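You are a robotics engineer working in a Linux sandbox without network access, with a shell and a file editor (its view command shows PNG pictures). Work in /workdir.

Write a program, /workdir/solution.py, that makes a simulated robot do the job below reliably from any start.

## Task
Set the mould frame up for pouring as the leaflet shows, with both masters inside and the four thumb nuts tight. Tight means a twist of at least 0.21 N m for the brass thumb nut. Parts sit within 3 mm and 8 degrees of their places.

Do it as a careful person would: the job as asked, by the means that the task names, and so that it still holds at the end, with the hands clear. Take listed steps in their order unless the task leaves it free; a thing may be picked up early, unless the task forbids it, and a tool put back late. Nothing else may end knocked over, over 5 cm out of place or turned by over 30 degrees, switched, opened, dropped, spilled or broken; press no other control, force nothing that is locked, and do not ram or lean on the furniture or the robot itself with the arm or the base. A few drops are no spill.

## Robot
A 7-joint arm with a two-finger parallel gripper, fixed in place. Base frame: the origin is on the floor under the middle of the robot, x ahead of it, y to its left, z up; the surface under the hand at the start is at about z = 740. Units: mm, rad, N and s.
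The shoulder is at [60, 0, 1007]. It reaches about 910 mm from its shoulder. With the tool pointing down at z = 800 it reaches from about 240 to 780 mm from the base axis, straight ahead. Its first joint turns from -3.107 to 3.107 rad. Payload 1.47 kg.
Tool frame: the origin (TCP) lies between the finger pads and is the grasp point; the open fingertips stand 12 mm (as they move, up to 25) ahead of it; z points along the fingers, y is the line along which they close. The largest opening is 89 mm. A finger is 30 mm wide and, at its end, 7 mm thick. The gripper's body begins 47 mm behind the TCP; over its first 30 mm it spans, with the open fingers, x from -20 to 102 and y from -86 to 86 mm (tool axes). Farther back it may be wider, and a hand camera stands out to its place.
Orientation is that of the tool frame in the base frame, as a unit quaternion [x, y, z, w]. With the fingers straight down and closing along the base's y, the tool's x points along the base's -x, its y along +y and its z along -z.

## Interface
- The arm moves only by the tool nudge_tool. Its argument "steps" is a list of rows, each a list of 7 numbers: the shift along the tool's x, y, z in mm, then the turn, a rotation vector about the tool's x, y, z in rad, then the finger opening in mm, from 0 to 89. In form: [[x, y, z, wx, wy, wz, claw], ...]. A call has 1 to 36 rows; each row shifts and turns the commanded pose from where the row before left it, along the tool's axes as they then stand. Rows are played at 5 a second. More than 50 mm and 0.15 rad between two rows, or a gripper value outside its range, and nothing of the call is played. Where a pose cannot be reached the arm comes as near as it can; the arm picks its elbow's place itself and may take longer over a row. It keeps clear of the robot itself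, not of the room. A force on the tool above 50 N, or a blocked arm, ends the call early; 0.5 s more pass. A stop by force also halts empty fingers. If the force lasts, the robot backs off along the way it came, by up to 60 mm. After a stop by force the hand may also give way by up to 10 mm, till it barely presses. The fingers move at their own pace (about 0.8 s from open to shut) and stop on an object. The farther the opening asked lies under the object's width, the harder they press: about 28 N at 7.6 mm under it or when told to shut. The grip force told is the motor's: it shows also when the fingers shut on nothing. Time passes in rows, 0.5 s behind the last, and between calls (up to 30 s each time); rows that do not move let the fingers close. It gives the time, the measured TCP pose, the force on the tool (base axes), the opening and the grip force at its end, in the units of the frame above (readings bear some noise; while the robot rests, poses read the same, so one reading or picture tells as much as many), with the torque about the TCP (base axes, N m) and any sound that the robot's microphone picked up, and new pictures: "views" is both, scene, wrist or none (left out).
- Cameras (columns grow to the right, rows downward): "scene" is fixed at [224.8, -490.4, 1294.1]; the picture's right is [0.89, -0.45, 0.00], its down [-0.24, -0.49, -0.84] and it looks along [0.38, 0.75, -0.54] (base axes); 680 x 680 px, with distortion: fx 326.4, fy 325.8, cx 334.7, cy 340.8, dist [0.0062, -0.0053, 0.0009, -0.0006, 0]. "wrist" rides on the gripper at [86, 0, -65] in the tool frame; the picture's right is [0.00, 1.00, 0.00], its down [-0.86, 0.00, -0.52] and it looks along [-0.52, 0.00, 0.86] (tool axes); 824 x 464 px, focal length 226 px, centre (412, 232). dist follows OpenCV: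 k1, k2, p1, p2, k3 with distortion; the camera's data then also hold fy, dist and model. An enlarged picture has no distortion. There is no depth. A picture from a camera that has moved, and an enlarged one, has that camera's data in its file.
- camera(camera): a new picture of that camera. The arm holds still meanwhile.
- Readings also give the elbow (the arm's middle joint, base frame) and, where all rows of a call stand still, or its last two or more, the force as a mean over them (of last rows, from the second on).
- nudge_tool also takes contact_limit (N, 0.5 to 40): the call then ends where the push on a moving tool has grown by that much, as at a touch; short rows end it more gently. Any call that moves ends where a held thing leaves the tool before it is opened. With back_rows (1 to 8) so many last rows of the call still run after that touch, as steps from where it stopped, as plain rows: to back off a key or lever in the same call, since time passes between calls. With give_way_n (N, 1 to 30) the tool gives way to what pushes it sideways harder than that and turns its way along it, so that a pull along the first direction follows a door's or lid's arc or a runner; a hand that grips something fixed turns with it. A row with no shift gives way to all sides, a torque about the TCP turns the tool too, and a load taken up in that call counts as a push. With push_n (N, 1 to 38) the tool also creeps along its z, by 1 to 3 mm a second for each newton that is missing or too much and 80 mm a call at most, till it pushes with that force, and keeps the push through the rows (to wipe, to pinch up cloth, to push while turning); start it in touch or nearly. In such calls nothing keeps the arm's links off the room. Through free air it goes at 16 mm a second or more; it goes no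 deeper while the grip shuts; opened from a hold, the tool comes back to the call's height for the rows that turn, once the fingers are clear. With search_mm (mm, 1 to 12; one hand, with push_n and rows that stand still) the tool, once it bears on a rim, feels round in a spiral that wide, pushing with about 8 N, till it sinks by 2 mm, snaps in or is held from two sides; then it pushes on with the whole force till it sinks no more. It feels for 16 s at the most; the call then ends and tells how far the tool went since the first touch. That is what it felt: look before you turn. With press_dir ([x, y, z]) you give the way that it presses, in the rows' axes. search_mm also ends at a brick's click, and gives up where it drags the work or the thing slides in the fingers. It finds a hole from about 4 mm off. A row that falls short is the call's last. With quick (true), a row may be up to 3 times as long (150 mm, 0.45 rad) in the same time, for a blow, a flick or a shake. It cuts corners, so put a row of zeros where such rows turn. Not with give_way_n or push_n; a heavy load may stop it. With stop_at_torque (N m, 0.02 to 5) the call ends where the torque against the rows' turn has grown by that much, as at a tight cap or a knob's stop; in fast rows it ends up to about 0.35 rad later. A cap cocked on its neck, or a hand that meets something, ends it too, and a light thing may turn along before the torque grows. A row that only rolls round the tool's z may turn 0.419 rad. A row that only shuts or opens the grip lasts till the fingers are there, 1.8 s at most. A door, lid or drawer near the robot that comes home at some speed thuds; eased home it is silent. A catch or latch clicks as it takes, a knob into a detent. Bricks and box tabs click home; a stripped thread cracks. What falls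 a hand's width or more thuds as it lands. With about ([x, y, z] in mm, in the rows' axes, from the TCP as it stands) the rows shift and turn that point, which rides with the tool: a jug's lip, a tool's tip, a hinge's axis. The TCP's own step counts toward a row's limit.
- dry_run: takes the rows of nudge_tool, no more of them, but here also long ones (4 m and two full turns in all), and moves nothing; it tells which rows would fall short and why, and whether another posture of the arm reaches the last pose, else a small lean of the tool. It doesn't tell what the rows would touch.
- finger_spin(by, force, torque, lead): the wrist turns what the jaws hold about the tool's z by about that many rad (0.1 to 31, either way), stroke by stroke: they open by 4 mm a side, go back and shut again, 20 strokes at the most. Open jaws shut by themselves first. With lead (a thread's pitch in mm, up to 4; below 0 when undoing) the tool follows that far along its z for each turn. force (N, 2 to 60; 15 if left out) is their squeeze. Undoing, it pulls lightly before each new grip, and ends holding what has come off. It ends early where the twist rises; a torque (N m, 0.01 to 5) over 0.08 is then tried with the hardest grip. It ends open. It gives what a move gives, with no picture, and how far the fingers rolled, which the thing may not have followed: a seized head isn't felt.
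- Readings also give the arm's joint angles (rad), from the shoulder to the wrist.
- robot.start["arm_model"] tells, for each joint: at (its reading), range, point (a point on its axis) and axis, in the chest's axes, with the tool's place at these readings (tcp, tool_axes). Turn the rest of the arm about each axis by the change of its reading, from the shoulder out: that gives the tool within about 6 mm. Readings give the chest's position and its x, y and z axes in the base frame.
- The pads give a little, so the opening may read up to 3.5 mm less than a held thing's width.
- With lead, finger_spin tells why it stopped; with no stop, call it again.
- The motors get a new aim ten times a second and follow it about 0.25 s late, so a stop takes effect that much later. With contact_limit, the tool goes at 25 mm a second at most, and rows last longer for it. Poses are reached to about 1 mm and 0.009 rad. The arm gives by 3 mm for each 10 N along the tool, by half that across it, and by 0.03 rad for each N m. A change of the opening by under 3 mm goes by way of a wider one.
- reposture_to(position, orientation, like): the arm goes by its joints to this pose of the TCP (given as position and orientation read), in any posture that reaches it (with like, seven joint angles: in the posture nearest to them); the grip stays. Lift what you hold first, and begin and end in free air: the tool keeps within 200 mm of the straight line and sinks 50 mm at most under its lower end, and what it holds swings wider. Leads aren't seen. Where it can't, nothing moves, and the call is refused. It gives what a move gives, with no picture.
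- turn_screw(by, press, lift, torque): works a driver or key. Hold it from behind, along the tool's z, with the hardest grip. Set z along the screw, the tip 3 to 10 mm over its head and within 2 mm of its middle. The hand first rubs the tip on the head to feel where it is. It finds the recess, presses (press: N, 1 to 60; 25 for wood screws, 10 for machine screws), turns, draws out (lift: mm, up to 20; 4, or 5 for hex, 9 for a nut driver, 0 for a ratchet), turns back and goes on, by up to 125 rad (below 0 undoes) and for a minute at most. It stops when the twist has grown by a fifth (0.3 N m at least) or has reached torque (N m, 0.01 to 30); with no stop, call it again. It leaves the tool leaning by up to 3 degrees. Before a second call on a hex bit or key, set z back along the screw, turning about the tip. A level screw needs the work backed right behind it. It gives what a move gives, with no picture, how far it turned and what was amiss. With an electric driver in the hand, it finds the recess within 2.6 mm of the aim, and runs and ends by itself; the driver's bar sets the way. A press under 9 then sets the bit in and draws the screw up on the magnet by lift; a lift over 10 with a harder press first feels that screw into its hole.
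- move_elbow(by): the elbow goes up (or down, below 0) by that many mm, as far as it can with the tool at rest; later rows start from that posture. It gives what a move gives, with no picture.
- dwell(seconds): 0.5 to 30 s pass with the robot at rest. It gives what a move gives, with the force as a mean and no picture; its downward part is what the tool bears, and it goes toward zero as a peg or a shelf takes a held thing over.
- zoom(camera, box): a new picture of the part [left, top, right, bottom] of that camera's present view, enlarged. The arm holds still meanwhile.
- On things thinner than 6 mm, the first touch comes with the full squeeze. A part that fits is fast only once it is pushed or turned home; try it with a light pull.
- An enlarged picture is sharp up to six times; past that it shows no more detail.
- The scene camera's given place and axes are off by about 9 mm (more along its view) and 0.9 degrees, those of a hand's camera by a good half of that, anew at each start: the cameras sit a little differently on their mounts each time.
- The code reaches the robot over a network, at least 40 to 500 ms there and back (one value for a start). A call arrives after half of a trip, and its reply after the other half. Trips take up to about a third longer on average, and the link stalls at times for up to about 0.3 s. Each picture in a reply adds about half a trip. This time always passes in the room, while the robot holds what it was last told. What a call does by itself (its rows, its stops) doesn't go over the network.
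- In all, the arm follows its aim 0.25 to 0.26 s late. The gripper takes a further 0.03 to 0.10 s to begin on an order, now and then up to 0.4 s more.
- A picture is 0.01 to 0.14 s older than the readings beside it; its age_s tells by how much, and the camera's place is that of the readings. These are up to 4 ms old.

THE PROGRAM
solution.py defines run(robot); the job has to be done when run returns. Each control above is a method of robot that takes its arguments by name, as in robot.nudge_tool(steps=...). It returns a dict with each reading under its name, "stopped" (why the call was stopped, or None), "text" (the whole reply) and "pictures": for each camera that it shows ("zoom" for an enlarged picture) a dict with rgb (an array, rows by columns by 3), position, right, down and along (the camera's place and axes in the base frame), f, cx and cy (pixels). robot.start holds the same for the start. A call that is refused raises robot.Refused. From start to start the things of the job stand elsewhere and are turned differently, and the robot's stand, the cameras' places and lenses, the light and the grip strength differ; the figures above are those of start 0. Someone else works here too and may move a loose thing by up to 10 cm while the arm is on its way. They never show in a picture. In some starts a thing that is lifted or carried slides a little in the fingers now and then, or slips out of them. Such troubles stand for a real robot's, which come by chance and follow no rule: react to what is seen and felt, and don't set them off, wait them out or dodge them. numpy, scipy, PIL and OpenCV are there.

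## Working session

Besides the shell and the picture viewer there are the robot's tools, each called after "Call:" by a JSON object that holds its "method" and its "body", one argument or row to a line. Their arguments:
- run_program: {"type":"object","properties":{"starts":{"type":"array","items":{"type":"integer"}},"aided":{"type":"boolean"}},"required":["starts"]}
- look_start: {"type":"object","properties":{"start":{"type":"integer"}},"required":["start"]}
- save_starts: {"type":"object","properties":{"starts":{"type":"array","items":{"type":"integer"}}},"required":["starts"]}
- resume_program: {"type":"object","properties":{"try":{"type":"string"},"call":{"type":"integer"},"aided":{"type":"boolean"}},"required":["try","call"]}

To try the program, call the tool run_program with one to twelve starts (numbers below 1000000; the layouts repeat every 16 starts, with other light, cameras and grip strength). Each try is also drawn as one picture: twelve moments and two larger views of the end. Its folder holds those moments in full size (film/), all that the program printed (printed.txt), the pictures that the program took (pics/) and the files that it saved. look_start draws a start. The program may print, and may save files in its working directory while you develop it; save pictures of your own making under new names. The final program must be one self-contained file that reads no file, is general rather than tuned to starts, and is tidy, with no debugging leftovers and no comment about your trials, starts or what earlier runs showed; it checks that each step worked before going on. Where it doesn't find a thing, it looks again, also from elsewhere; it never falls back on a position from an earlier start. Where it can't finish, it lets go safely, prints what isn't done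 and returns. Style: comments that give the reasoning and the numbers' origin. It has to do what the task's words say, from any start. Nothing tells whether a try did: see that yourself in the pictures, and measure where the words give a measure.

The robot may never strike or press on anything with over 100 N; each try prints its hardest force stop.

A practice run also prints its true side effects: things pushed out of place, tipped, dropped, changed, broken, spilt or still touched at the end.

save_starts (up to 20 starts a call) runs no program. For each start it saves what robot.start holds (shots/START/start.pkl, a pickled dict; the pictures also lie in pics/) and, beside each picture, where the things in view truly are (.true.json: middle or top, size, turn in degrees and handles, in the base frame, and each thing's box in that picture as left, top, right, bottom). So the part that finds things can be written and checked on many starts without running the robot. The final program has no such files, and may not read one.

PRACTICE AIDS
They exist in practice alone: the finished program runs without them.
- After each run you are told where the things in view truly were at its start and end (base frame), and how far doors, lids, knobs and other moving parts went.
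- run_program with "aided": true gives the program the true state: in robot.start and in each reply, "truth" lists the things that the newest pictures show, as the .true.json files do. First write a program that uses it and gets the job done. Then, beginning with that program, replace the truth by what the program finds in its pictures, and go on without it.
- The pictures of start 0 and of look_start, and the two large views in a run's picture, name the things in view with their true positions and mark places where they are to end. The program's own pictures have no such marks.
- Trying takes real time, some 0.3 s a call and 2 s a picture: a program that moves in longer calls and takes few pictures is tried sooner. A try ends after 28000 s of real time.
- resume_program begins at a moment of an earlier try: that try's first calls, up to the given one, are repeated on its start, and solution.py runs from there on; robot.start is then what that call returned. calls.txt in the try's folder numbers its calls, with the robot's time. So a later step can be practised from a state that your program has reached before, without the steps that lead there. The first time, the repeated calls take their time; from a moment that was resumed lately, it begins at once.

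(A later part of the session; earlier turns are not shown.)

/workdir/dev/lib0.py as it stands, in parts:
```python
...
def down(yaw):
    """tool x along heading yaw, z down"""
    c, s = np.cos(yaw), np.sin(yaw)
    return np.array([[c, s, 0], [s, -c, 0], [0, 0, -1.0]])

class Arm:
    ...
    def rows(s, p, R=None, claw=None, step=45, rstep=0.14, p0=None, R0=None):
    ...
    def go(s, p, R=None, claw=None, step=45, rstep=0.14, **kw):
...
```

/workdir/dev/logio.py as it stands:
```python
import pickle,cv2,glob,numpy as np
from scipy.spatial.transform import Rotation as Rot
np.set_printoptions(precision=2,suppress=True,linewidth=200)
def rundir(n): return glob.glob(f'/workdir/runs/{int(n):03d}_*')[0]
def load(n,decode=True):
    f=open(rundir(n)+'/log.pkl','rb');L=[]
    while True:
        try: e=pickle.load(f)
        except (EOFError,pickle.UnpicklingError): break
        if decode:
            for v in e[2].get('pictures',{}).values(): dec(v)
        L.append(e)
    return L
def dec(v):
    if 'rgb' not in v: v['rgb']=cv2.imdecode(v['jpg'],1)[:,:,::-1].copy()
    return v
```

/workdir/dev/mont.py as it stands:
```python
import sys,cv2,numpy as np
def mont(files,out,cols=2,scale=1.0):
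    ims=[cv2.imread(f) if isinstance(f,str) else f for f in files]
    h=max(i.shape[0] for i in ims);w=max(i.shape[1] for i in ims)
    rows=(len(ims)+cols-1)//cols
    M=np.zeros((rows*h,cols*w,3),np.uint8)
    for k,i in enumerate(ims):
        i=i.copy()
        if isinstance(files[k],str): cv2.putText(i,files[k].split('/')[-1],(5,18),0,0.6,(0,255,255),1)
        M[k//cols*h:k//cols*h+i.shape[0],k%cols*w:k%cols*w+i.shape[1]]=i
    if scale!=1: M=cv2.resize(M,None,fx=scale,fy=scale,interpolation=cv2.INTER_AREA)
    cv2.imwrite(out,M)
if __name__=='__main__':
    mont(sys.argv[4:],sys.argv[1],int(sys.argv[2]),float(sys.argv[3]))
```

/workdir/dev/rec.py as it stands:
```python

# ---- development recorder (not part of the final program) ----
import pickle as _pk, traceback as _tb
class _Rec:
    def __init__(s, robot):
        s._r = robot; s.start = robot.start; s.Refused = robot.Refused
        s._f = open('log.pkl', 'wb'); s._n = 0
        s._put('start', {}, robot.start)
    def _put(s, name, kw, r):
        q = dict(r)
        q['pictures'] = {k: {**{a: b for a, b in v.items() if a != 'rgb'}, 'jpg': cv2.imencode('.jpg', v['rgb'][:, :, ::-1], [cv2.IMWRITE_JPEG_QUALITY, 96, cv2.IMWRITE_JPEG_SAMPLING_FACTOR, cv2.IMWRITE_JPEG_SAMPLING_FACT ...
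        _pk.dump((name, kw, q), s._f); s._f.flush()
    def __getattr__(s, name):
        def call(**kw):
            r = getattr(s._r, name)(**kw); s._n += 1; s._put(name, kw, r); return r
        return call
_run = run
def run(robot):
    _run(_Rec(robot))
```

```bash
cd /workdir; sed -i 's#^def rundir.*#def rundir(n):\n    n=str(n).split("_")\n    return sorted(glob.glob(f"/workdir/runs/{int(n[0]):03d}_"+(f"start{n[1]}" if len(n)>1 else "*")))[0]#' dev/logio.py; cd dev; python3 - <<'EOF'
from logio import *
from mont import mont
for run in ('5_0','5_2'):
    L=load(run)
    last=None
    for n,kw,r in L:
        if 'position' in r: last=r
        if n=='camera':
            w=r['pictures']['wrist'];R=Rot.from_quat(last['orientation']).as_matrix()
            C=np.stack([w['right'],w['down'],w['along']],1)
            print(w['position']-last['position']-R@[86.4,0,-64.4],R.T@(w['position']-last['position']),Rot.from_matrix(R.T@C).as_rotvec()*1000,last['force'])
    print(r.keys(),L[-2][2].keys(),L[-2][2]['text'],L[-3][2]['text'])
Z=[r['pictures']['zoom']['rgb'][:,:,::-1] for n,kw,r in L if n=='zoom']
mont(Z,'../pics/m1.png',3,0.75)
EOF
```

```text
[-0.62  1.09 -0.19] [ 86.24   1.24 -64.21] [-426.39 -425.36 1529.34] [-0.5, 0.0, -0.2]
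[-0.55  0.77 -0.04] [ 86.37   0.95 -64.36] [-427.8  -423.5  1530.52] [0.2, -0.7, -0.3]
[-0.6   1.07 -0.15] [ 86.18   1.21 -64.32] [-425.81 -425.11 1530.09] [-0.6, -1.0, 0.5]
[-0.67  1.01  0.1 ] [ 86.29   1.21 -64.47] [-425.91 -423.68 1531.27] [0.3, -0.3, -0.2]
[-0.34  0.81 -0.14] [ 86.2    0.84 -64.6 ] [-426.99 -422.74 1528.73] [0.5, -0.8, 0.5]
[-0.44  0.64 -0.17] [ 86.3    0.67 -63.98] [-427.23 -424.79 1527.99] [0.6, 0.0, 0.9]
[-0.52  0.75 -0.44] [ 87.03   0.66 -63.96] [-425.1  -424.74 1529.5 ] [-0.4, -0.3, 0.6]
[-0.41  0.62 -0.05] [ 87.14   0.05 -64.34] [-423.24 -424.73 1528.1 ] [0.1, -0.3, -0.1]
[-0.65  0.6  -0.09] [ 87.17  -0.15 -63.98] [-424.91 -424.03 1528.7 ] [0.0, 0.6, 0.5]
[-0.92  0.83 -0.42] [ 86.99  -0.99 -63.77] [-425.09 -427.01 1528.5 ] [0.2, 0.2, 0.2]
[-0.55  0.54 -0.02] [ 86.29  -0.76 -64.44] [-425.02 -427.84 1529.81] [-0.4, -0.6, -0.6]
[-1.01  0.4  -0.29] [ 85.8   -0.93 -64.6 ] [-423.72 -426.6  1530.65] [-0.8, 0.1, -0.4]
[-0.99  0.77 -0.14] [ 85.28  -0.55 -64.6 ] [-425.52 -427.85 1529.88] [-0.4, 0.3, -0.9]
[-0.6   0.93 -0.41] [ 85.29  -0.09 -63.99] [-427.79 -427.06 1527.97] [-0.4, -0.5, 0.5]
[-0.55  1.1  -0.19] [ 85.21  -0.23 -64.69] [-426.51 -426.68 1527.69] [-0.2, -0.5, -0.4]
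dict_keys(['stopped', 'text', '2.50 times; it has an f, cx and cy of its own', 'truth', 'pictures']) dict_keys(['stopped', 'text', 'taken', 'truth', 'pictures']) taken t: 72.0
position: [422.9, 292.0, 884.2]
orientation: [0.879, -0.435, 0.176, 0.089]
force: [-0.2, -0.5, -0.4]
mean force: [0.06, 0.31, 0.03]
torque: [-0.02, -0.01, 0.0]
grip_width: 88.9
grasp_force: 0.0
joint angles: [0.469, 0.161, 0.384, 2.124, -0.532, 1.025, 2.087]
elbow: [134.8, 60.9, 1289.0]
chest position: [0.0, 0.0, 1007.0]
chest axes: [[1.0, 0.0, 0.0], [0.0, 1.0, 0.0], [0.0, 0.0, 1.0]]
[-0.17  0.82 -0.08] [ 86.6    0.82 -64.32] [-424.65 -426.52 1527.27] [-0.1, 0.1, -0.3]
[-0.57  1.   -0.28] [ 87.     0.98 -64.12] [-425.19 -427.71 1529.33] [0.5, 0.6, -0.1]
[-0.01  0.74  0.01] [ 86.44   0.73 -64.39] [-423.3  -425.42 1527.46] [-0.6, 0.2, -0.2]
[-0.22  0.57 -0.29] [ 86.71   0.56 -64.19] [-425.54 -425.13 1528.57] [-0.4, 0.5, 0.3]
[-0.46  0.79 -0.04] [ 86.9    0.75 -64.53] [-425.23 -424.68 1527.95] [0.1, 0.0, -1.3]
[-0.35  0.56 -0.12] [ 86.72   0.46 -64.03] [-425.52 -426.51 1528.49] [-0.3, 0.2, 0.6]
[-0.03  0.57  0.07] [ 86.85   0.36 -64.47] [-424.43 -425.42 1528.7 ] [-0.2, -0.5, -0.8]
[-0.66  0.46 -0.1 ] [ 86.84  -0.67 -64.3 ] [-426.5  -426.2  1528.19] [1.2, -0.1, -0.8]
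[-0.42  0.38 -0.16] [ 86.67  -0.44 -64.11] [-425.7  -427.92 1528.75] [-0.5, 0.4, -0.6]
[-0.67  0.75  0.1 ] [ 86.51  -1.   -64.47] [-425.44 -426.84 1527.92] [0.7, -0.3, -0.1]
[-0.38  0.39 -0.4 ] [ 85.86  -0.38 -64.24] [-428.36 -427.27 1527.96] [0.5, 0.2, -0.7]
[-0.87  0.63  0.09] [ 85.79  -0.6  -65.06] [-427.03 -426.4  1527.72] [0.6, 0.0, 0.9]
[-0.55  0.76 -0.11] [ 85.47  -0.06 -64.53] [-426.07 -426.58 1527.86] [-0.1, -0.1, -0.3]
[-0.33  0.9  -0.02] [ 85.51   0.35 -64.35] [-425.2  -423.69 1527.66] [0.3, -0.4, 0.3]
[-0.62  0.94  0.14] [ 85.59   0.66 -64.84] [-425.54 -425.34 1528.16] [0.1, 0.0, -0.3]
dict_keys(['stopped', 'text', '2.50 times; it has an f, cx and cy of its own', 'truth', 'pictures']) dict_keys(['stopped', 'text', 'taken', 'truth', 'pictures']) taken t: 82.4
position: [459.7, -49.0, 882.9]
orientation: [-0.687, 0.698, -0.111, -0.167]
force: [0.1, 0.0, -0.3]
mean force: [0.01, -0.13, 0.08]
torque: [0.0, 0.0, -0.01]
grip_width: 88.7
grasp_force: 0.1
joint angles: [0.176, -0.024, -0.112, 2.34, -0.473, 0.993, 1.946]
elbow: [106.3, 1.2, 1301.6]
chest position: [-0.0, -0.1, 1006.8]
chest axes: [[1.0, 0.0, 0.0], [0.0, 1.0, 0.0], [0.0, 0.0, 1.0]]
```

View /workdir/pics/m1.png

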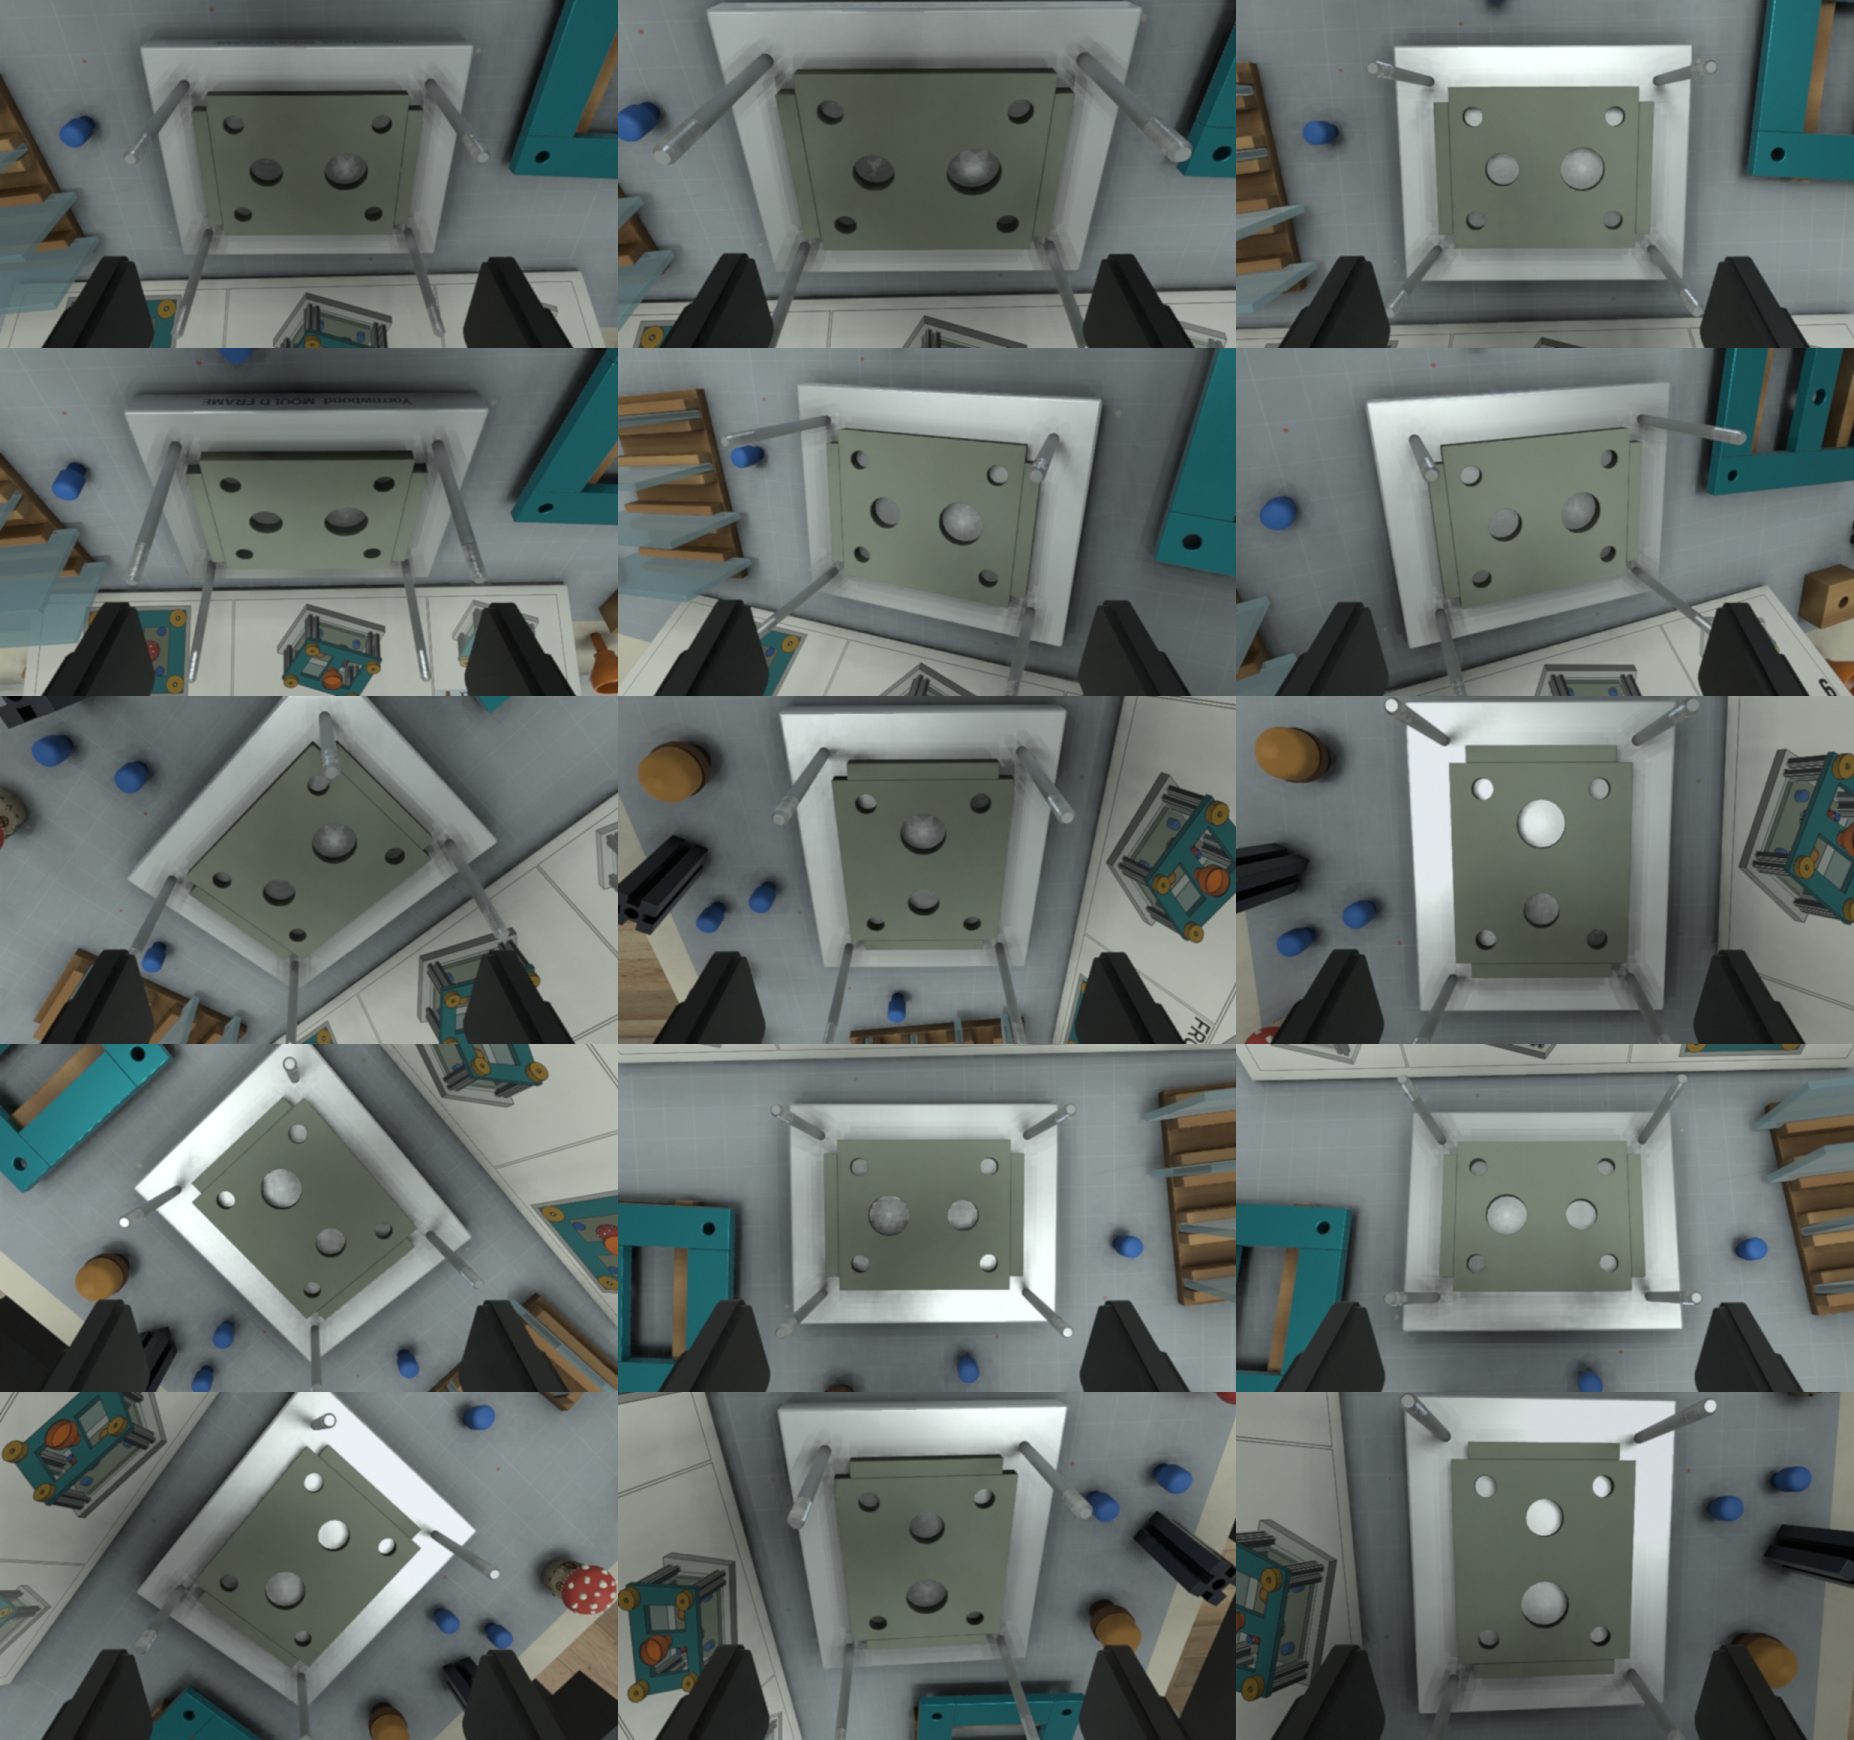

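```bash
cd /workdir/dev; cat > ba.py <<'EOF'
from logio import *
import sys,itertools
from scipy.optimize import least_squares
run=sys.argv[1]
L=load(run)
W=[r['pictures']['wrist'] for n,kw,r in L if n=='camera']
sift=cv2.SIFT_create(3000,contrastThreshold=0.02,enable_precise_upscale=True)
F=[]
for w in W:
    g=cv2.cvtColor(w['rgb'],cv2.COLOR_RGB2GRAY)
    k,d=sift.detectAndCompute(g,None);F.append((np.array([x.pt for x in k]),d))
M=[]
bf=cv2.BFMatcher()
for i,j in itertools.combinations(range(len(W)),2):
    m=[a for a,b in bf.knnMatch(F[i][1],F[j][1],k=2) if a.distance<0.65*b.distance]
    for a in m:
        p,q=F[i][0][a.queryIdx],F[j][0][a.trainIdx]
        if np.linalg.norm(p-q)>5: M.append([i,j,*p,*q])
M=np.array(M);print(len(M))
C=np.array([Rot.from_matrix(np.stack([w['right'],w['down'],w['along']],1)).as_matrix() for w in W]);P=np.array([w['position'] for w in W])
I=M[:,0].astype(int);J=M[:,1].astype(int)
def res(x,full=False):
    dR=Rot.from_rotvec(x[3:6]/1000).as_matrix()
    Cc=C@dR;Pc=P+C@x[:3]
    if len(x)>11:
        e=x[11:].reshape(-1,6);Pc=Pc+e[:,:3];Cc=Rot.from_rotvec(e[:,3:]/1000).as_matrix()@Cc
    def ray(uv,I):
        n=(uv-[411.5+x[7],231.5+x[8]])/(225.6+x[6]);r2=(n**2).sum(1,keepdims=True);n=n*(1+x[9]/100*r2+x[10]/100*r2**2)
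        d=np.einsum('nij,nj->ni',Cc[I],np.c_[n,np.ones(len(n))]);return d/np.linalg.norm(d,axis=1,keepdims=True)
    a=ray(M[:,2:4],I);b=ray(M[:,4:6],J);t=Pc[J]-Pc[I];t/=np.linalg.norm(t,axis=1,keepdims=True)
    na=np.cross(t,a);nb=np.cross(t,b)
    r=(na*b).sum(1)/np.sqrt((na**2).sum(1)+(nb**2).sum(1))*225
    if len(x)>11: r=np.r_[r,x[11:]*0.2]
    return r
x=np.zeros(11)
for fs in (5,1,0.3):
    s=least_squares(res,x,loss='cauchy',f_scale=fs);x=s.x;print(x,np.median(abs(s.fun)))
s=least_squares(res,np.r_[x,np.zeros(6*len(W))],loss='cauchy',f_scale=.3);print(s.x[:11],np.median(abs(s.fun)));print(s.x[11:].reshape(-1,6))
EOF
python3 ba.py 5_0; python3 ba.py 5_2
```

```text
13325
[   3309.47    1259.04 -252342.69      -4.81     -15.14    1469.62 1143686.57 -203352.15   -2696.2    -6279.82   99161.69] 0.00037281623381479347
[   6878.28    1566.9  -523011.81      -8.37     -12.86    1678.8  1151303.64 -209162.46   21662.97   -5974.85   89508.29] 0.00017720815937891587
[   8418.49    1192.02 -637794.52     -10.       -11.62    1773.74 1159037.99 -214268.13   42853.25   -5610.7    78899.4 ] 0.0001488368418644044
[   3243.35      -1.35 -637983.28      -4.61      -3.61    1812.25 1163519.02 -219522.18   46154.98   -5382.78   72436.04] 1.7693392465779783e-05
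[[-0.  0. -0.  0.  0.  0.]
 [ 0.  0.  0.  0. -0.  0.]
 [ 0. -0.  0. -0. -0. -0.]
 [-0.  0. -0.  0.  0.  0.]
 [ 0. -0.  0. -0. -0. -0.]
 [ 0. -0. -0. -0. -0. -0.]
 [ 0. -0.  0. -0. -0. -0.]
 [ 0.  0. -0.  0. -0.  0.]
 [-0.  0. -0.  0.  0. -0.]
 [ 0. -0.  0. -0. -0.  0.]
 [-0.  0.  0.  0.  0. -0.]
 [ 0.  0.  0.  0. -0. -0.]
 [ 0.  0. -0.  0. -0. -0.]
 [-0. -0.  0. -0.  0.  0.]
 [-0. -0.  0. -0.  0.  0.]]
Still running in the background as job /tmp/bash_jobs.1000/4618164fb60f (pid 1090).
```

```bash
kill -- -$(cat /tmp/bash_jobs.1000/4618164fb60f/pid); cd /workdir/dev; python3 - <<'EOF'
s=open('ba.py').read()
s=s[:s.index('def res')]+'''
def res(x):
    dR=Rot.from_rotvec(x[3:6]/1000).as_matrix()
    Cc=C@dR;Pc=P+C@x[:3]
    if len(x)>11:
        e=x[11:].reshape(-1,6);Pc=Pc+e[:,:3];Cc=Rot.from_rotvec(e[:,3:]/1000).as_matrix()@Cc
    f=225.6+x[6]
    def ray(uv,I):
        n=(uv-[411.5+x[7],231.5+x[8]])/f;r2=(n**2).sum(1,keepdims=True);k=(1+x[9]/100*r2+x[10]/100*r2**2);n=n*k
        return np.einsum('nij,nj->ni',Cc[I],np.c_[n,np.ones(len(n))]),k
    a,ka=ray(M[:,2:4],I);b,kb=ray(M[:,4:6],J);t=Pc[J]-Pc[I];t/=np.linalg.norm(t,axis=1,keepdims=True)
    na=np.cross(t,a);nb=np.cross(t,b)
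    la=np.einsum('nij,ni->nj',Cc[J],na)[:,:2]*kb;lb=np.einsum('nij,ni->nj',Cc[I],nb)[:,:2]*ka
    r=(na*b).sum(1)/np.sqrt((la**2).sum(1)+(lb**2).sum(1))*f
    if len(x)>11: r=np.r_[r,x[11:]*0.2]
    return r
rng=np.random.default_rng(0);k=rng.choice(len(M),min(len(M),2500),replace=False);M,I,J=M[k],I[k],J[k]
x=np.zeros(11)
best=min(range(-80,100,10),key=lambda d:np.median(abs(res(np.r_[np.zeros(6),d,np.zeros(4)]))));x[6]=best;print(best)
for fs in (2,0.7,0.3):
    s=least_squares(lambda y:res(np.r_[y,np.zeros(4)]),x[:7],loss='cauchy',f_scale=fs,max_nfev=30);x[:7]=s.x;print(x,np.median(abs(s.fun)))
k=abs(s.fun)<3;M,I,J=M[k],I[k],J[k]
s=least_squares(res,x,loss='cauchy',f_scale=.3,max_nfev=30);x=s.x;print(x,np.median(abs(s.fun)))
s=least_squares(res,np.r_[x,np.zeros(6*len(W))],loss='soft_l1',f_scale=.3,max_nfev=15);print(s.x[:11],np.median(abs(s.fun)));print(s.x[11:].reshape(-1,6))
'''
open('ba.py','w').write(s)
EOF
export OMP_NUM_THREADS=1; timeout 200 python3 ba.py 5_0; timeout 200 python3 ba.py 5_2
```

```text
13325
0
[ 0.25 -3.58 21.45  2.83  6.77  5.33 -0.02  0.    0.    0.    0.  ] 0.25832857968054
[ 0.25 -3.56 21.55  2.81  6.74  5.91  0.01  0.    0.    0.    0.  ] 0.25378833751149654
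[ 0.26 -3.57 21.64  2.75  6.66  6.29  0.08  0.    0.    0.    0.  ] 0.2500336268113811
[ 0.25 -3.53 21.73  2.69  6.68  6.31  0.09 -0.    0.07  0.05 -0.01] 0.18685525380587592
[-0.01 -3.78 20.47  3.69  7.38  1.93 -0.23 -0.01 -0.28 -0.16  0.02] 0.12438885664776167
[[-0.07  0.02  0.13 -0.87  0.36  0.08]
 [-0.01 -0.16 -0.13  0.11 -0.3   0.17]
 [ 0.34  0.29  0.1  -0.39  0.47  0.13]
 [-0.13 -0.15 -0.58  2.    0.42 -0.02]
 [ 0.05 -0.02  0.6  -0.3   0.93  0.93]
 [-0.3   0.16 -0.29  0.02 -1.   -1.11]
 [ 0.04  0.04  0.48 -0.51 -0.01  1.27]
 [-0.28 -0.25  0.07  1.97 -1.14  0.09]
 [ 0.18 -0.09  0.02 -0.56  0.58  0.25]
 [ 0.34  0.01  0.18 -0.24  0.22  0.25]
 [-0.04 -0.09 -0.17  0.44 -0.55  0.19]
 [ 0.1   0.28  0.13 -1.39  1.2  -0.63]
 [-0.08  0.02 -0.31  0.02 -1.07 -1.07]
 [-0.2  -0.04 -0.1   0.07 -0.78 -0.92]
 [ 0.07 -0.02 -0.11  0.59  0.34  0.29]]
10910
-10
[ 0.04 -0.09 -4.68 -9.94  4.47 -3.98  0.45  0.    0.    0.    0.  ] 0.24208452329631008
[ 0.04  0.02 -4.96 -9.54  4.44 -3.71  0.22  0.    0.    0.    0.  ] 0.23582995873758955
[ 0.05  0.04 -5.17 -9.41  4.35 -3.62  0.22  0.    0.    0.    0.  ] 0.23497555713163715
[ 0.19  0.01 -6.09 -9.33  4.45 -4.23  0.49  0.19 -0.06 -0.11 -0.04] 0.18316960772578553
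[ 0.32 -0.03 -7.65 -8.9   3.74 -1.41 -0.01  0.13 -0.14 -0.44  0.03] 0.1349423895841511
[[-0.12  0.34  0.26 -1.35  0.34 -0.24]
 [ 0.24 -0.13  0.14  0.39  1.26  0.41]
 [ 0.18 -0.25 -0.26  0.86 -0.06 -0.09]
 [-0.27 -0.32 -0.05  0.24  0.01  1.17]
 [ 0.02  0.2  -0.45 -0.27 -1.12  0.09]
 [-0.08  0.6   0.27 -2.44  0.06 -0.54]
 [-0.33 -0.56 -0.06  1.31 -0.56  1.64]
 [ 0.29  0.01  0.29  0.24  1.68  0.24]
 [-0.09  0.05  0.02  0.14 -0.28 -0.1 ]
 [ 0.04  0.05 -0.25 -0.89 -0.23 -0.37]
 [ 0.06 -0.05  0.13  0.33  0.02  0.13]
 [-0.02  0.11  0.01  0.06  0.25 -0.19]
 [ 0.17  0.16 -0.1  -0.66 -0.5  -0.14]
 [-0.17 -0.18  0.19  0.74 -0.63 -0.37]
 [ 0.06 -0.02 -0.15  0.23  0.27 -1.13]]
```

```bash
cd /workdir/dev
python3 - <<'EOF'
from logio import *
from mont import mont
A=[];b=[];rs=[]
for k,run in enumerate(('5_0','5_2')):
    L=load(run,False)
    for n,kw,r in L:
        if 'position' in r: last=r
        if n=='camera':
            w=r['pictures']['wrist'];R=Rot.from_quat(last['orientation']).as_matrix()
            C=np.stack([w['right'],w['down'],w['along']],1);rs.append(R.T@C)
            E=np.zeros((3,6));E[:,3*k:3*k+3]=np.eye(3)
            A.append(np.c_[R,E]);b.append(w['position']-last['position'])
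x=np.linalg.lstsq(np.vstack(A),np.concatenate(b),rcond=None)[0];print(x,(np.vstack(A)@x-np.concatenate(b)).std())
np.set_printoptions(precision=4);print(np.mean(rs,0),np.std(rs,0))
L=load('5_2');Z=[r['pictures']['zoom'] for n,kw,r in L if n=='zoom'];W=[r['pictures']['wrist'] for n,kw,r in L if n=='camera']
print(Z[2]['position'],W[2]['position'],Z[2]['f'],Z[2]['cx'],Z[2]['cy'],[kw for n,kw,r in L if n=='zoom'][2])
m=np.array([0.19,0.01,-6.09,-9.33,4.45,-4.23])
def cam(w):
    C=np.stack([w['right'],w['down'],w['along']],1);return C@Rot.from_rotvec(m[3:]/1000).as_matrix(),w['position']+C@m[:3]
def rect(w,z,s=4):
    C,c=cam(w);y=np.radians(-92);Rz=Rot.from_rotvec([0,0,y]).as_matrix()
    gx,gy=np.meshgrid(np.arange(-100,100,1/s),-np.arange(-80,80,1/s))
    P=np.stack([gx,gy,0*gx],-1)@Rz.T+[448,-69,z];d=(P-c)@C
    im=cv2.remap(w['rgb'][:,:,::-1],(d[...,0]/d[...,2]*w['f']+w['cx']-.5).astype('f4'),(d[...,1]/d[...,2]*w['f']+w['cy']-.5).astype('f4'),1)
    return im
for z in np.arange(754,763,0.5):
    a=[cv2.Laplacian(cv2.GaussianBlur(rect(Z[i],z)[180:460,200:600,1].astype('f4'),(0,0),2),-1) for i in (0,2,7,10,13)]
    print(z,np.mean([np.corrcoef(abs(a[i]).ravel(),abs(a[j]).ravel())[0,1] for i in range(5) for j in range(i)]).round(3),end='; ')
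out=[]
for i,z in ((2,758),(10,758),(2,837),(10,837)):
    im=rect(Z[i],z)
    for v in range(-100,100,10):
        cv2.line(im,(400+4*v,316),(400+4*v,324),(0,0,255));cv2.line(im,(396,320+4*v),(404,320+4*v),(0,0,255))
    out.append(im)
mont(out,'../pics/m1.png')
EOF
```

```text
[ 86.26   0.02 -64.6   -0.64   0.79  -0.33  -0.44   0.69  -0.24] 0.15936981226497202
[[-0.0002 -0.856  -0.5169]
 [ 1.     -0.0001 -0.0001]
 [ 0.     -0.5169  0.856 ]] [[0.001  0.0006 0.001 ]
 [0.     0.001  0.0012]
 [0.0012 0.001  0.0006]]
[413.7 -65.7 997.9] [413.7 -65.7 997.9] 564.0 416.0 231.8 {'camera': 'wrist', 'box': [245.61358735603102, 139.349713986089, 575.213587356031, 324.949713986089]}
754.0 0.153; 754.5 0.169; 755.0 0.185; 755.5 0.201; 756.0 0.218; 756.5 0.24; 757.0 0.262; 757.5 0.279; 758.0 0.291; 758.5 0.298; 759.0 0.307; 759.5 0.321; 760.0 0.339; 760.5 0.36; 761.0 0.384; 761.5 0.409; 762.0 0.434; 762.5 0.46; 
```

View /workdir/pics/m1.png

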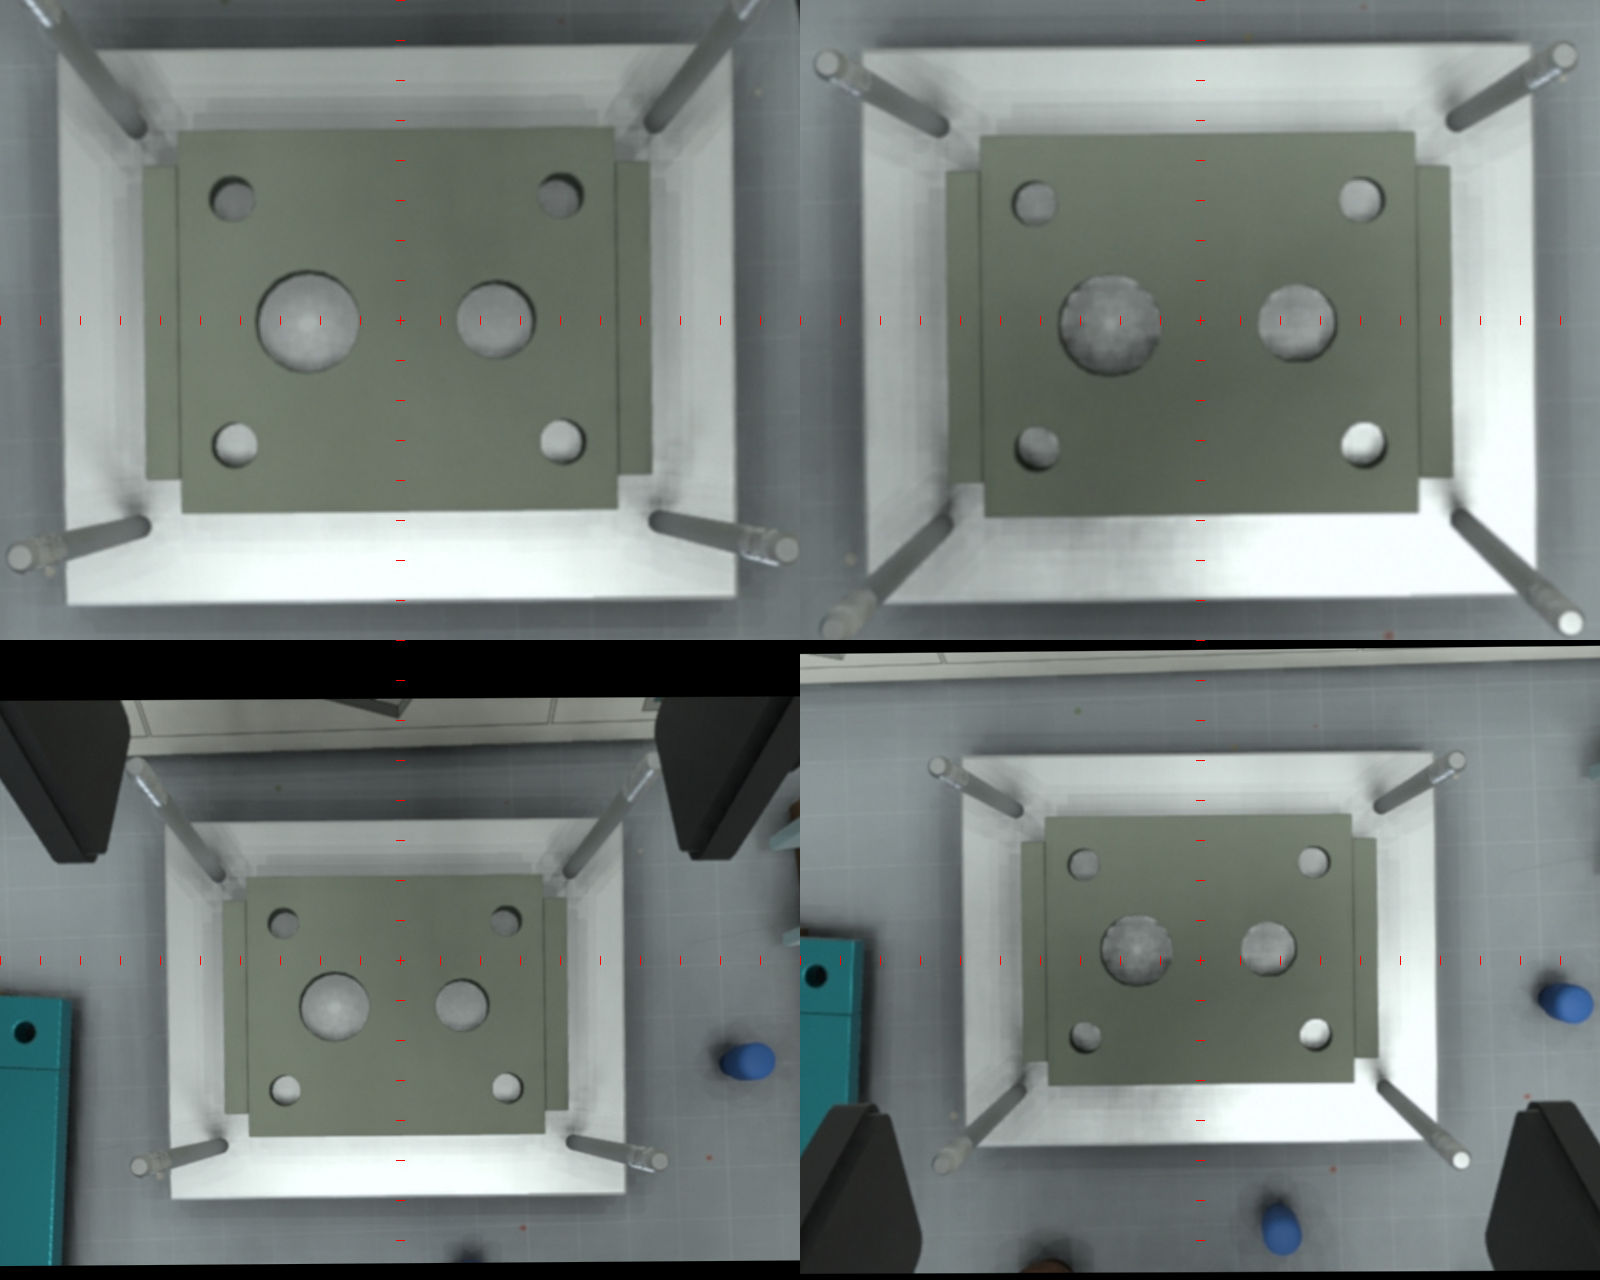

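```bash
cd /workdir/dev; cat > geo1.py <<'EOF'
from logio import *
import sys
from scipy.optimize import least_squares
from mont import mont
names='x y yaw z fx fy tx ty kx ky kr bx br sx sr'.split()
def model(g):
    x,y,yaw,z,fx,fy,tx,ty,kx,ky,kr,bx,br,sx,sr=g
    P=[];T=[]
    def line(a,b,n):
        a=np.array(a,float);b=np.array(b,float)
        for t in np.linspace(.08,.92,n): P.append(a+(b-a)*t);T.append((b-a)/np.linalg.norm(b-a))
    def ring(c,r,n):
        for t in np.arange(n)*2*np.pi/n: P.append(np.array(c)+r*np.array([np.cos(t),np.sin(t)]));T.append(np.array([np.sin(t),-np.cos(t)]))
    for s in (1,-1):
        line([s*fx,s*fy],[-s*fx,s*fy],30);line([s*tx,-s*ty],[s*tx,s*ty],24)
        for q in (1,-1):
            ring([s*kx,q*ky],kr,16);line([s*fx,q*(ty+2)],[s*fx,q*(fy-1)],3);line([s*(fx+2),q*ty],[s*(tx-1),q*ty],3)
    ring([bx,0],br,30);ring([sx,0],sr,24)
    R=Rot.from_rotvec([0,0,np.radians(yaw)]).as_matrix()
    return np.c_[P,np.zeros(len(P))]@R.T+[x,y,z],np.c_[T,np.zeros(len(P))]@R.T
for run,m,g0 in (('5_2',[0.19,0.01,-6.09,-9.33,4.45,-4.23],[448,-69,-91.4]),('5_0',[0.25,-3.53,21.7,2.7,6.7,6.3],[435,274,-53])):
    L=load(run);Z=[r['pictures']['zoom'] for n,kw,r in L if n=='zoom']
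    x=np.r_[m,g0,763.5,53.5,47,62,38.5,40,30,5.5,-22,12.5,24,9.5]
    def proj(i,x,P):
        w=Z[i];C=Rot.from_matrix(np.stack([w['right'],w['down'],w['along']],1)).as_matrix()
        c=w['position']+C@x[:3];C=C@Rot.from_rotvec(x[3:6]/1000).as_matrix()
        if len(x)>21:
            e=x[21+6*i:27+6*i];c=c+e[:3];C=Rot.from_rotvec(e[3:]/1000).as_matrix()@C
        d=(P-c)@C;return d[:,:2]/d[:,2:]*w['f']+[w['cx']-.5,w['cy']-.5]
    for it,rr in enumerate((6,4,3,3)):
        P,T=model(x[6:21]);O=[]
        for i,w in enumerate(Z):
            im=cv2.GaussianBlur(w['rgb'].astype('f4'),(0,0),.7)
            u=proj(i,x,P);t=proj(i,x,P+T*.1)-u;t/=np.linalg.norm(t,axis=1,keepdims=True);n=t[:,::-1]*[1,-1]
            s=np.arange(-rr-1,rr+1.01,.25);G=(u[:,None]+n[:,None]*s[None,:,None]).astype('f4')
            pr=cv2.remap(im,G[...,0],G[...,1],2);g=np.linalg.norm(pr[:,8:]-pr[:,:-8],axis=2);k=g.argmax(1)
            ok=(k>0)&(k<g.shape[1]-1)&(g.max(1)>12)
            O.append((ok,u+n*s[4:-4][k][:,None],n))
        def res(x):
            P,T=model(x[6:21])
            return np.concatenate([((proj(i,x,P)-q)*n).sum(1)[ok] for i,(ok,q,n) in enumerate(O)]+[x[21:]*np.tile([4,4,4,.6,.6,.6],len(x[21:])//6)])
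        if it==3: x=np.r_[x,np.zeros(6*len(Z))]
        s=least_squares(res,x,loss='soft_l1',f_scale=.3,max_nfev=15);x=s.x
        print(x[:6],dict(zip(names,x[6:21].round(2).tolist())),np.median(abs(s.fun)).round(3))
    print(x[21:].reshape(-1,6).std(0))
EOF
OMP_NUM_THREADS=1 timeout 500 python3 geo1.py
```

```text
[ 0.25  0.09 -6.63 -9.13  3.62 -5.51] {'x': 447.32, 'y': -68.5, 'yaw': -91.32, 'z': 764.04, 'fx': 53.47, 'fy': 47.04, 'tx': 62.11, 'ty': 38.43, 'kx': 40.2, 'ky': 30.13, 'kr': 5.36, 'bx': -21.97, 'br': 12.38, 'sx': 24.12, 'sr': 9.47} 0.444
[ 0.15  0.03 -6.51 -9.35  3.97 -5.22] {'x': 447.29, 'y': -68.5, 'yaw': -91.32, 'z': 764.07, 'fx': 53.43, 'fy': 47.0, 'tx': 62.05, 'ty': 38.41, 'kx': 40.18, 'ky': 30.14, 'kr': 5.43, 'bx': -21.97, 'br': 12.43, 'sx': 24.09, 'sr': 9.5} 0.41
[ 0.1  -0.04 -6.47 -9.57  4.14 -5.23] {'x': 447.28, 'y': -68.51, 'yaw': -91.32, 'z': 764.08, 'fx': 53.41, 'fy': 46.99, 'tx': 62.02, 'ty': 38.39, 'kx': 40.18, 'ky': 30.13, 'kr': 5.46, 'bx': -22.03, 'br': 12.46, 'sx': 24.11, 'sr': 9.52} 0.363
[  0.36  -0.27  -6.75 -10.54   3.12  -2.12] {'x': 447.29, 'y': -68.51, 'yaw': -91.51, 'z': 764.04, 'fx': 53.51, 'fy': 47.11, 'tx': 62.14, 'ty': 38.48, 'kx': 40.23, 'ky': 30.2, 'kr': 5.45, 'bx': -22.04, 'br': 12.5, 'sx': 24.14, 'sr': 9.53} 0.296
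[0.33 0.15 0.75 1.01 0.34 0.74]
[-0.24 -3.19 21.76  4.44  8.57 -3.32] {'x': 434.5, 'y': 275.39, 'yaw': -52.56, 'z': 764.14, 'fx': 53.04, 'fy': 46.73, 'tx': 61.53, 'ty': 38.18, 'kx': 39.87, 'ky': 29.91, 'kr': 5.33, 'bx': -21.84, 'br': 12.35, 'sx': 23.98, 'sr': 9.4} 0.509
[-0.32 -3.87 20.23  1.67  8.91 -3.51] {'x': 434.51, 'y': 275.44, 'yaw': -52.55, 'z': 764.21, 'fx': 53.43, 'fy': 46.96, 'tx': 61.96, 'ty': 38.38, 'kx': 40.16, 'ky': 30.14, 'kr': 5.49, 'bx': -22.05, 'br': 12.52, 'sx': 24.16, 'sr': 9.56} 0.391
[-0.29 -3.84 20.35  1.83  8.77 -2.34] {'x': 434.53, 'y': 275.45, 'yaw': -52.61, 'z': 764.2, 'fx': 53.38, 'fy': 46.89, 'tx': 61.92, 'ty': 38.33, 'kx': 40.15, 'ky': 30.13, 'kr': 5.51, 'bx': -22.04, 'br': 12.55, 'sx': 24.15, 'sr': 9.55} 0.328
[ 0.   -3.97 20.3   1.47  7.35 -0.14] {'x': 434.57, 'y': 275.3, 'yaw': -52.76, 'z': 764.01, 'fx': 53.43, 'fy': 46.96, 'tx': 62.0, 'ty': 38.38, 'kx': 40.19, 'ky': 30.16, 'kr': 5.52, 'bx': -22.07, 'br': 12.57, 'sx': 24.17, 'sr': 9.59} 0.231
[0.07 0.13 0.24 0.61 0.36 0.41]
```

```bash
cd /workdir
cat dev/lib0.py > solution.py; cat >> solution.py <<'EOF'

def run(robot):
    a = Arm(robot)
    sc = robot.start['pictures']['scene']
    P = sc['position']+sc['along']*520
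    a.go([380,0,1030], down(np.radians(90)))
    print(a.last['joint angles'])
    a.go([380,0,1030], down(np.radians(179)))
    a.go([380,0,1030], down(np.radians(-100)))
    print(a.last['joint angles'])
    def shot(k=3.0, dy=-50):
        h=340/k
        robot.zoom(camera='scene', box=[335-h,341-h+dy,335+h,341+h+dy])
    x=-sc['along']; z=sc['down']; R=Rot.from_matrix(np.stack([x,np.cross(z,x),z],1)).as_matrix()
    for RR in (R, R@Rot.from_rotvec([0,0,-np.pi/2]).as_matrix()):
        for c in (89,45,14):
            a.go(P,RR,c); robot.dwell(seconds=1); shot()
        shot(6,-15)
    a.go([430,0,900], down(np.radians(-90)))
    def rd():
        r=robot.dwell(seconds=0.5); return np.array(r['position']), Rot.from_matrix(Rot.from_quat(r['orientation']).as_matrix()@a.R.T).as_rotvec()*1000
    for ax in range(3):
        out=[]
        for d in [0.3]*5+[-0.3]*8+[1,1,-1,-1]:
            e=np.zeros(3);e[ax]=d
            r=a.go(a.p+e); out.append(np.array(r['position'])-a.p)
        print(np.round(out,1).T)
    for i in range(6):
        r=a.go(a.p+[0,0,-15 if i<4 else 30]); p,w=rd(); print((r['position']-a.p).round(1),(p-a.p).round(1),w.round(1))
    r=robot.dry_run(steps=a.rows([900,0,770],down(0),step=1000,rstep=3)); print(r)
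    r=robot.dry_run(steps=a.rows([500,0,770],down(0),step=1000,rstep=3)); print(r)
EOF
cat dev/rec.py >> solution.py
```

```text
(no output)
```

Call:
{"method": "run_program", "body": {
  "starts": [0]
}}

```text
start 0: the program ran to its end; ended at 80 s after 89 calls; force stops 0; side effects: none; picture: runs/006_start0/film.png
truly, at the start (base frame, mm): mould frame base middle [435.0, 274.0, 788.0], turned -53.0 degrees; toadstool master middle [262.0, 209.0, 762.0], turned -45.0 degrees; acorn master middle [318.0, 188.0, 762.0], turned 17.0 degrees; blue register key middle [219.0, 302.0, 751.0], turned -161.0 degrees; blue register key middle [789.0, 85.0, 751.0], turned 173.0 degrees; blue register key middle [384.0, 116.0, 751.0], turned -151.0 degrees; blue register key middle [675.0, 112.0, 751.0], turned -26.0 degrees; slotted corner post middle [299.0, 251.0, 770.0], turned 47.0 degrees; slotted corner post middle [180.0, 354.0, 770.0], turned 156.0 degrees; slotted corner post middle [234.0, 508.0, 770.0], turned 26.0 degrees; slotted corner post middle [364.0, 160.0, 770.0], turned 47.0 degrees; short acrylic wall middle [516.0, 116.0, 778.0], turned -49.0 degrees; short acrylic wall middle [543.0, 140.0, 778.0], turned -49.0 degrees; long acrylic wall middle [571.0, 165.0, 778.0], turned -49.0 degrees; long acrylic wall middle [599.0, 189.0, 778.0], turned -49.0 degrees; teal top plate middle [300.0, 409.0, 758.0], turned -45.0 degrees
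truly, at the end (base frame, mm): mould frame base middle [435.0, 274.0, 788.0], turned -53.0 degrees; blue register key middle [219.0, 302.0, 751.0], turned -161.0 degrees; blue register key middle [789.0, 85.0, 751.0], turned 173.0 degrees; blue register key middle [675.0, 112.0, 751.0], turned -26.0 degrees; slotted corner post middle [180.0, 354.0, 770.0], turned 156.0 degrees; slotted corner post middle [234.0, 508.0, 770.0], turned 26.0 degrees; short acrylic wall middle [516.0, 116.0, 778.0], turned -49.0 degrees; short acrylic wall middle [543.0, 140.0, 778.0], turned -49.0 degrees; long acrylic wall middle [571.0, 165.0, 778.0], turned -49.0 degrees; long acrylic wall middle [599.0, 189.0, 778.0], turned -49.0 degrees; teal top plate middle [300.0, 409.0, 758.0], turned -45.0 degrees; orange pouring cone middle [298.0, 573.0, 765.0], turned 74.0 degrees; brass thumb nut middle [504.0, 41.0, 747.0], turned -106.0 degrees; brass thumb nut middle [450.0, 98.0, 747.0], turned -60.0 degrees; brass thumb nut middle [703.0, 81.0, 747.0], turned -118.0 degrees; brass thumb nut middle [598.0, 35.0, 747.0], turned -42.0 degrees
[0.482, -0.593, -0.379, 2.354, -0.208, 1.353, -1.361]
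[2.431, -1.937, -0.387, 2.145, -1.131, 2.733, -3.061]
[[94.  93.9 93.6 93.  92.7 93.1 93.9 94.2 94.5 93.8 94.2 94.5 94.8 93.8
  93.2 93.7 95.1]
 [10.  10.1 10.4  9.2  9.3  9.7 10.6 10.5 10.5 10.9 10.9 10.9 10.9 10.9
   9.3 10.9 11.6]
 [87.  87.2 87.2 86.9 87.  86.9 87.  87.1 87.1 87.  87.  87.  87.  87.
  87.1 87.1 86.8]]
[[95.1 95.1 95.1 96.3 96.2 96.2 96.2 96.2 95.1 94.8 95.  94.9 94.9 94.9
  96.5 96.  95.1]
 [11.2 10.9 10.6 10.2  9.9 10.2 10.5 10.8 11.5 10.8 11.6 11.9 12.2 11.2
  11.  10.8 12.5]
 [86.9 86.8 86.9 87.2 87.3 87.3 87.2 87.2 87.  86.1 86.7 86.7 86.7 86.7
  87.6 86.4 86.5]]
[[95.1 94.7 93.5 93.7 93.7 93.7 93.7 93.7 94.2 94.2 94.2 95.1 94.6 94.3
  93.1 94.1 95.2]
 [12.5 11.5 12.  12.  12.  12.  12.  12.  11.9 12.  12.  11.5 13.  11.8
  12.4 12.  11.6]
 [86.2 85.8 85.4 86.3 85.9 86.2 86.5 86.8 86.8 87.1 87.4 86.5 86.8 86.
  86.  86.9 86.5]]
[103.6  10.3  89. ] [103.6  10.4  88.9] [  279.4  -549.5 -1246.3]
[111.3   8.4  90.9] [111.1   8.8  90.9] [  279.4  -549.5 -1246.3]
[120.3   7.1  93.8] [120.    7.3  93.8] [  279.2  -549.3 -1244.3]
[128.6   5.9  95.4] [128.6   6.   95.7] [  279.2  -549.3 -1244.3]
[112.3   9.4  90.3] [111.5   9.7  90.3] [  279.2  -549.3 -1244.3]
[96.1 12.5 85.1] [96.3 12.5 85.1] [  279.4  -549.5 -1246.3]
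{'stopped': None, 'text': 'would fall short: row 1 (row 1: joint 7 at its end (1 is at the shoulder); short by 376.0 mm and 1.204 rad; another posture of the arm reaches the last pose)', 'would fall short': 'row 1 (row 1: joint 7 at its end (1 is at the shoulder); short by 376.0 mm and 1.204 rad; another posture of the arm reaches the last pose)', 'pictures': {}}
{'stopped': None, 'text': 'would fall short: row 1 (row 1: joint 7 at its end (1 is at the shoulder); short by 93.0 mm and 0.995 rad; another posture of the arm reaches the last pose)', 'would fall short': 'row 1 (row 1: joint 7 at its end (1 is at the shoulder); short by 93.0 mm and 0.995 rad; another posture of the arm reaches the last pose)', 'pictures': {}}
```

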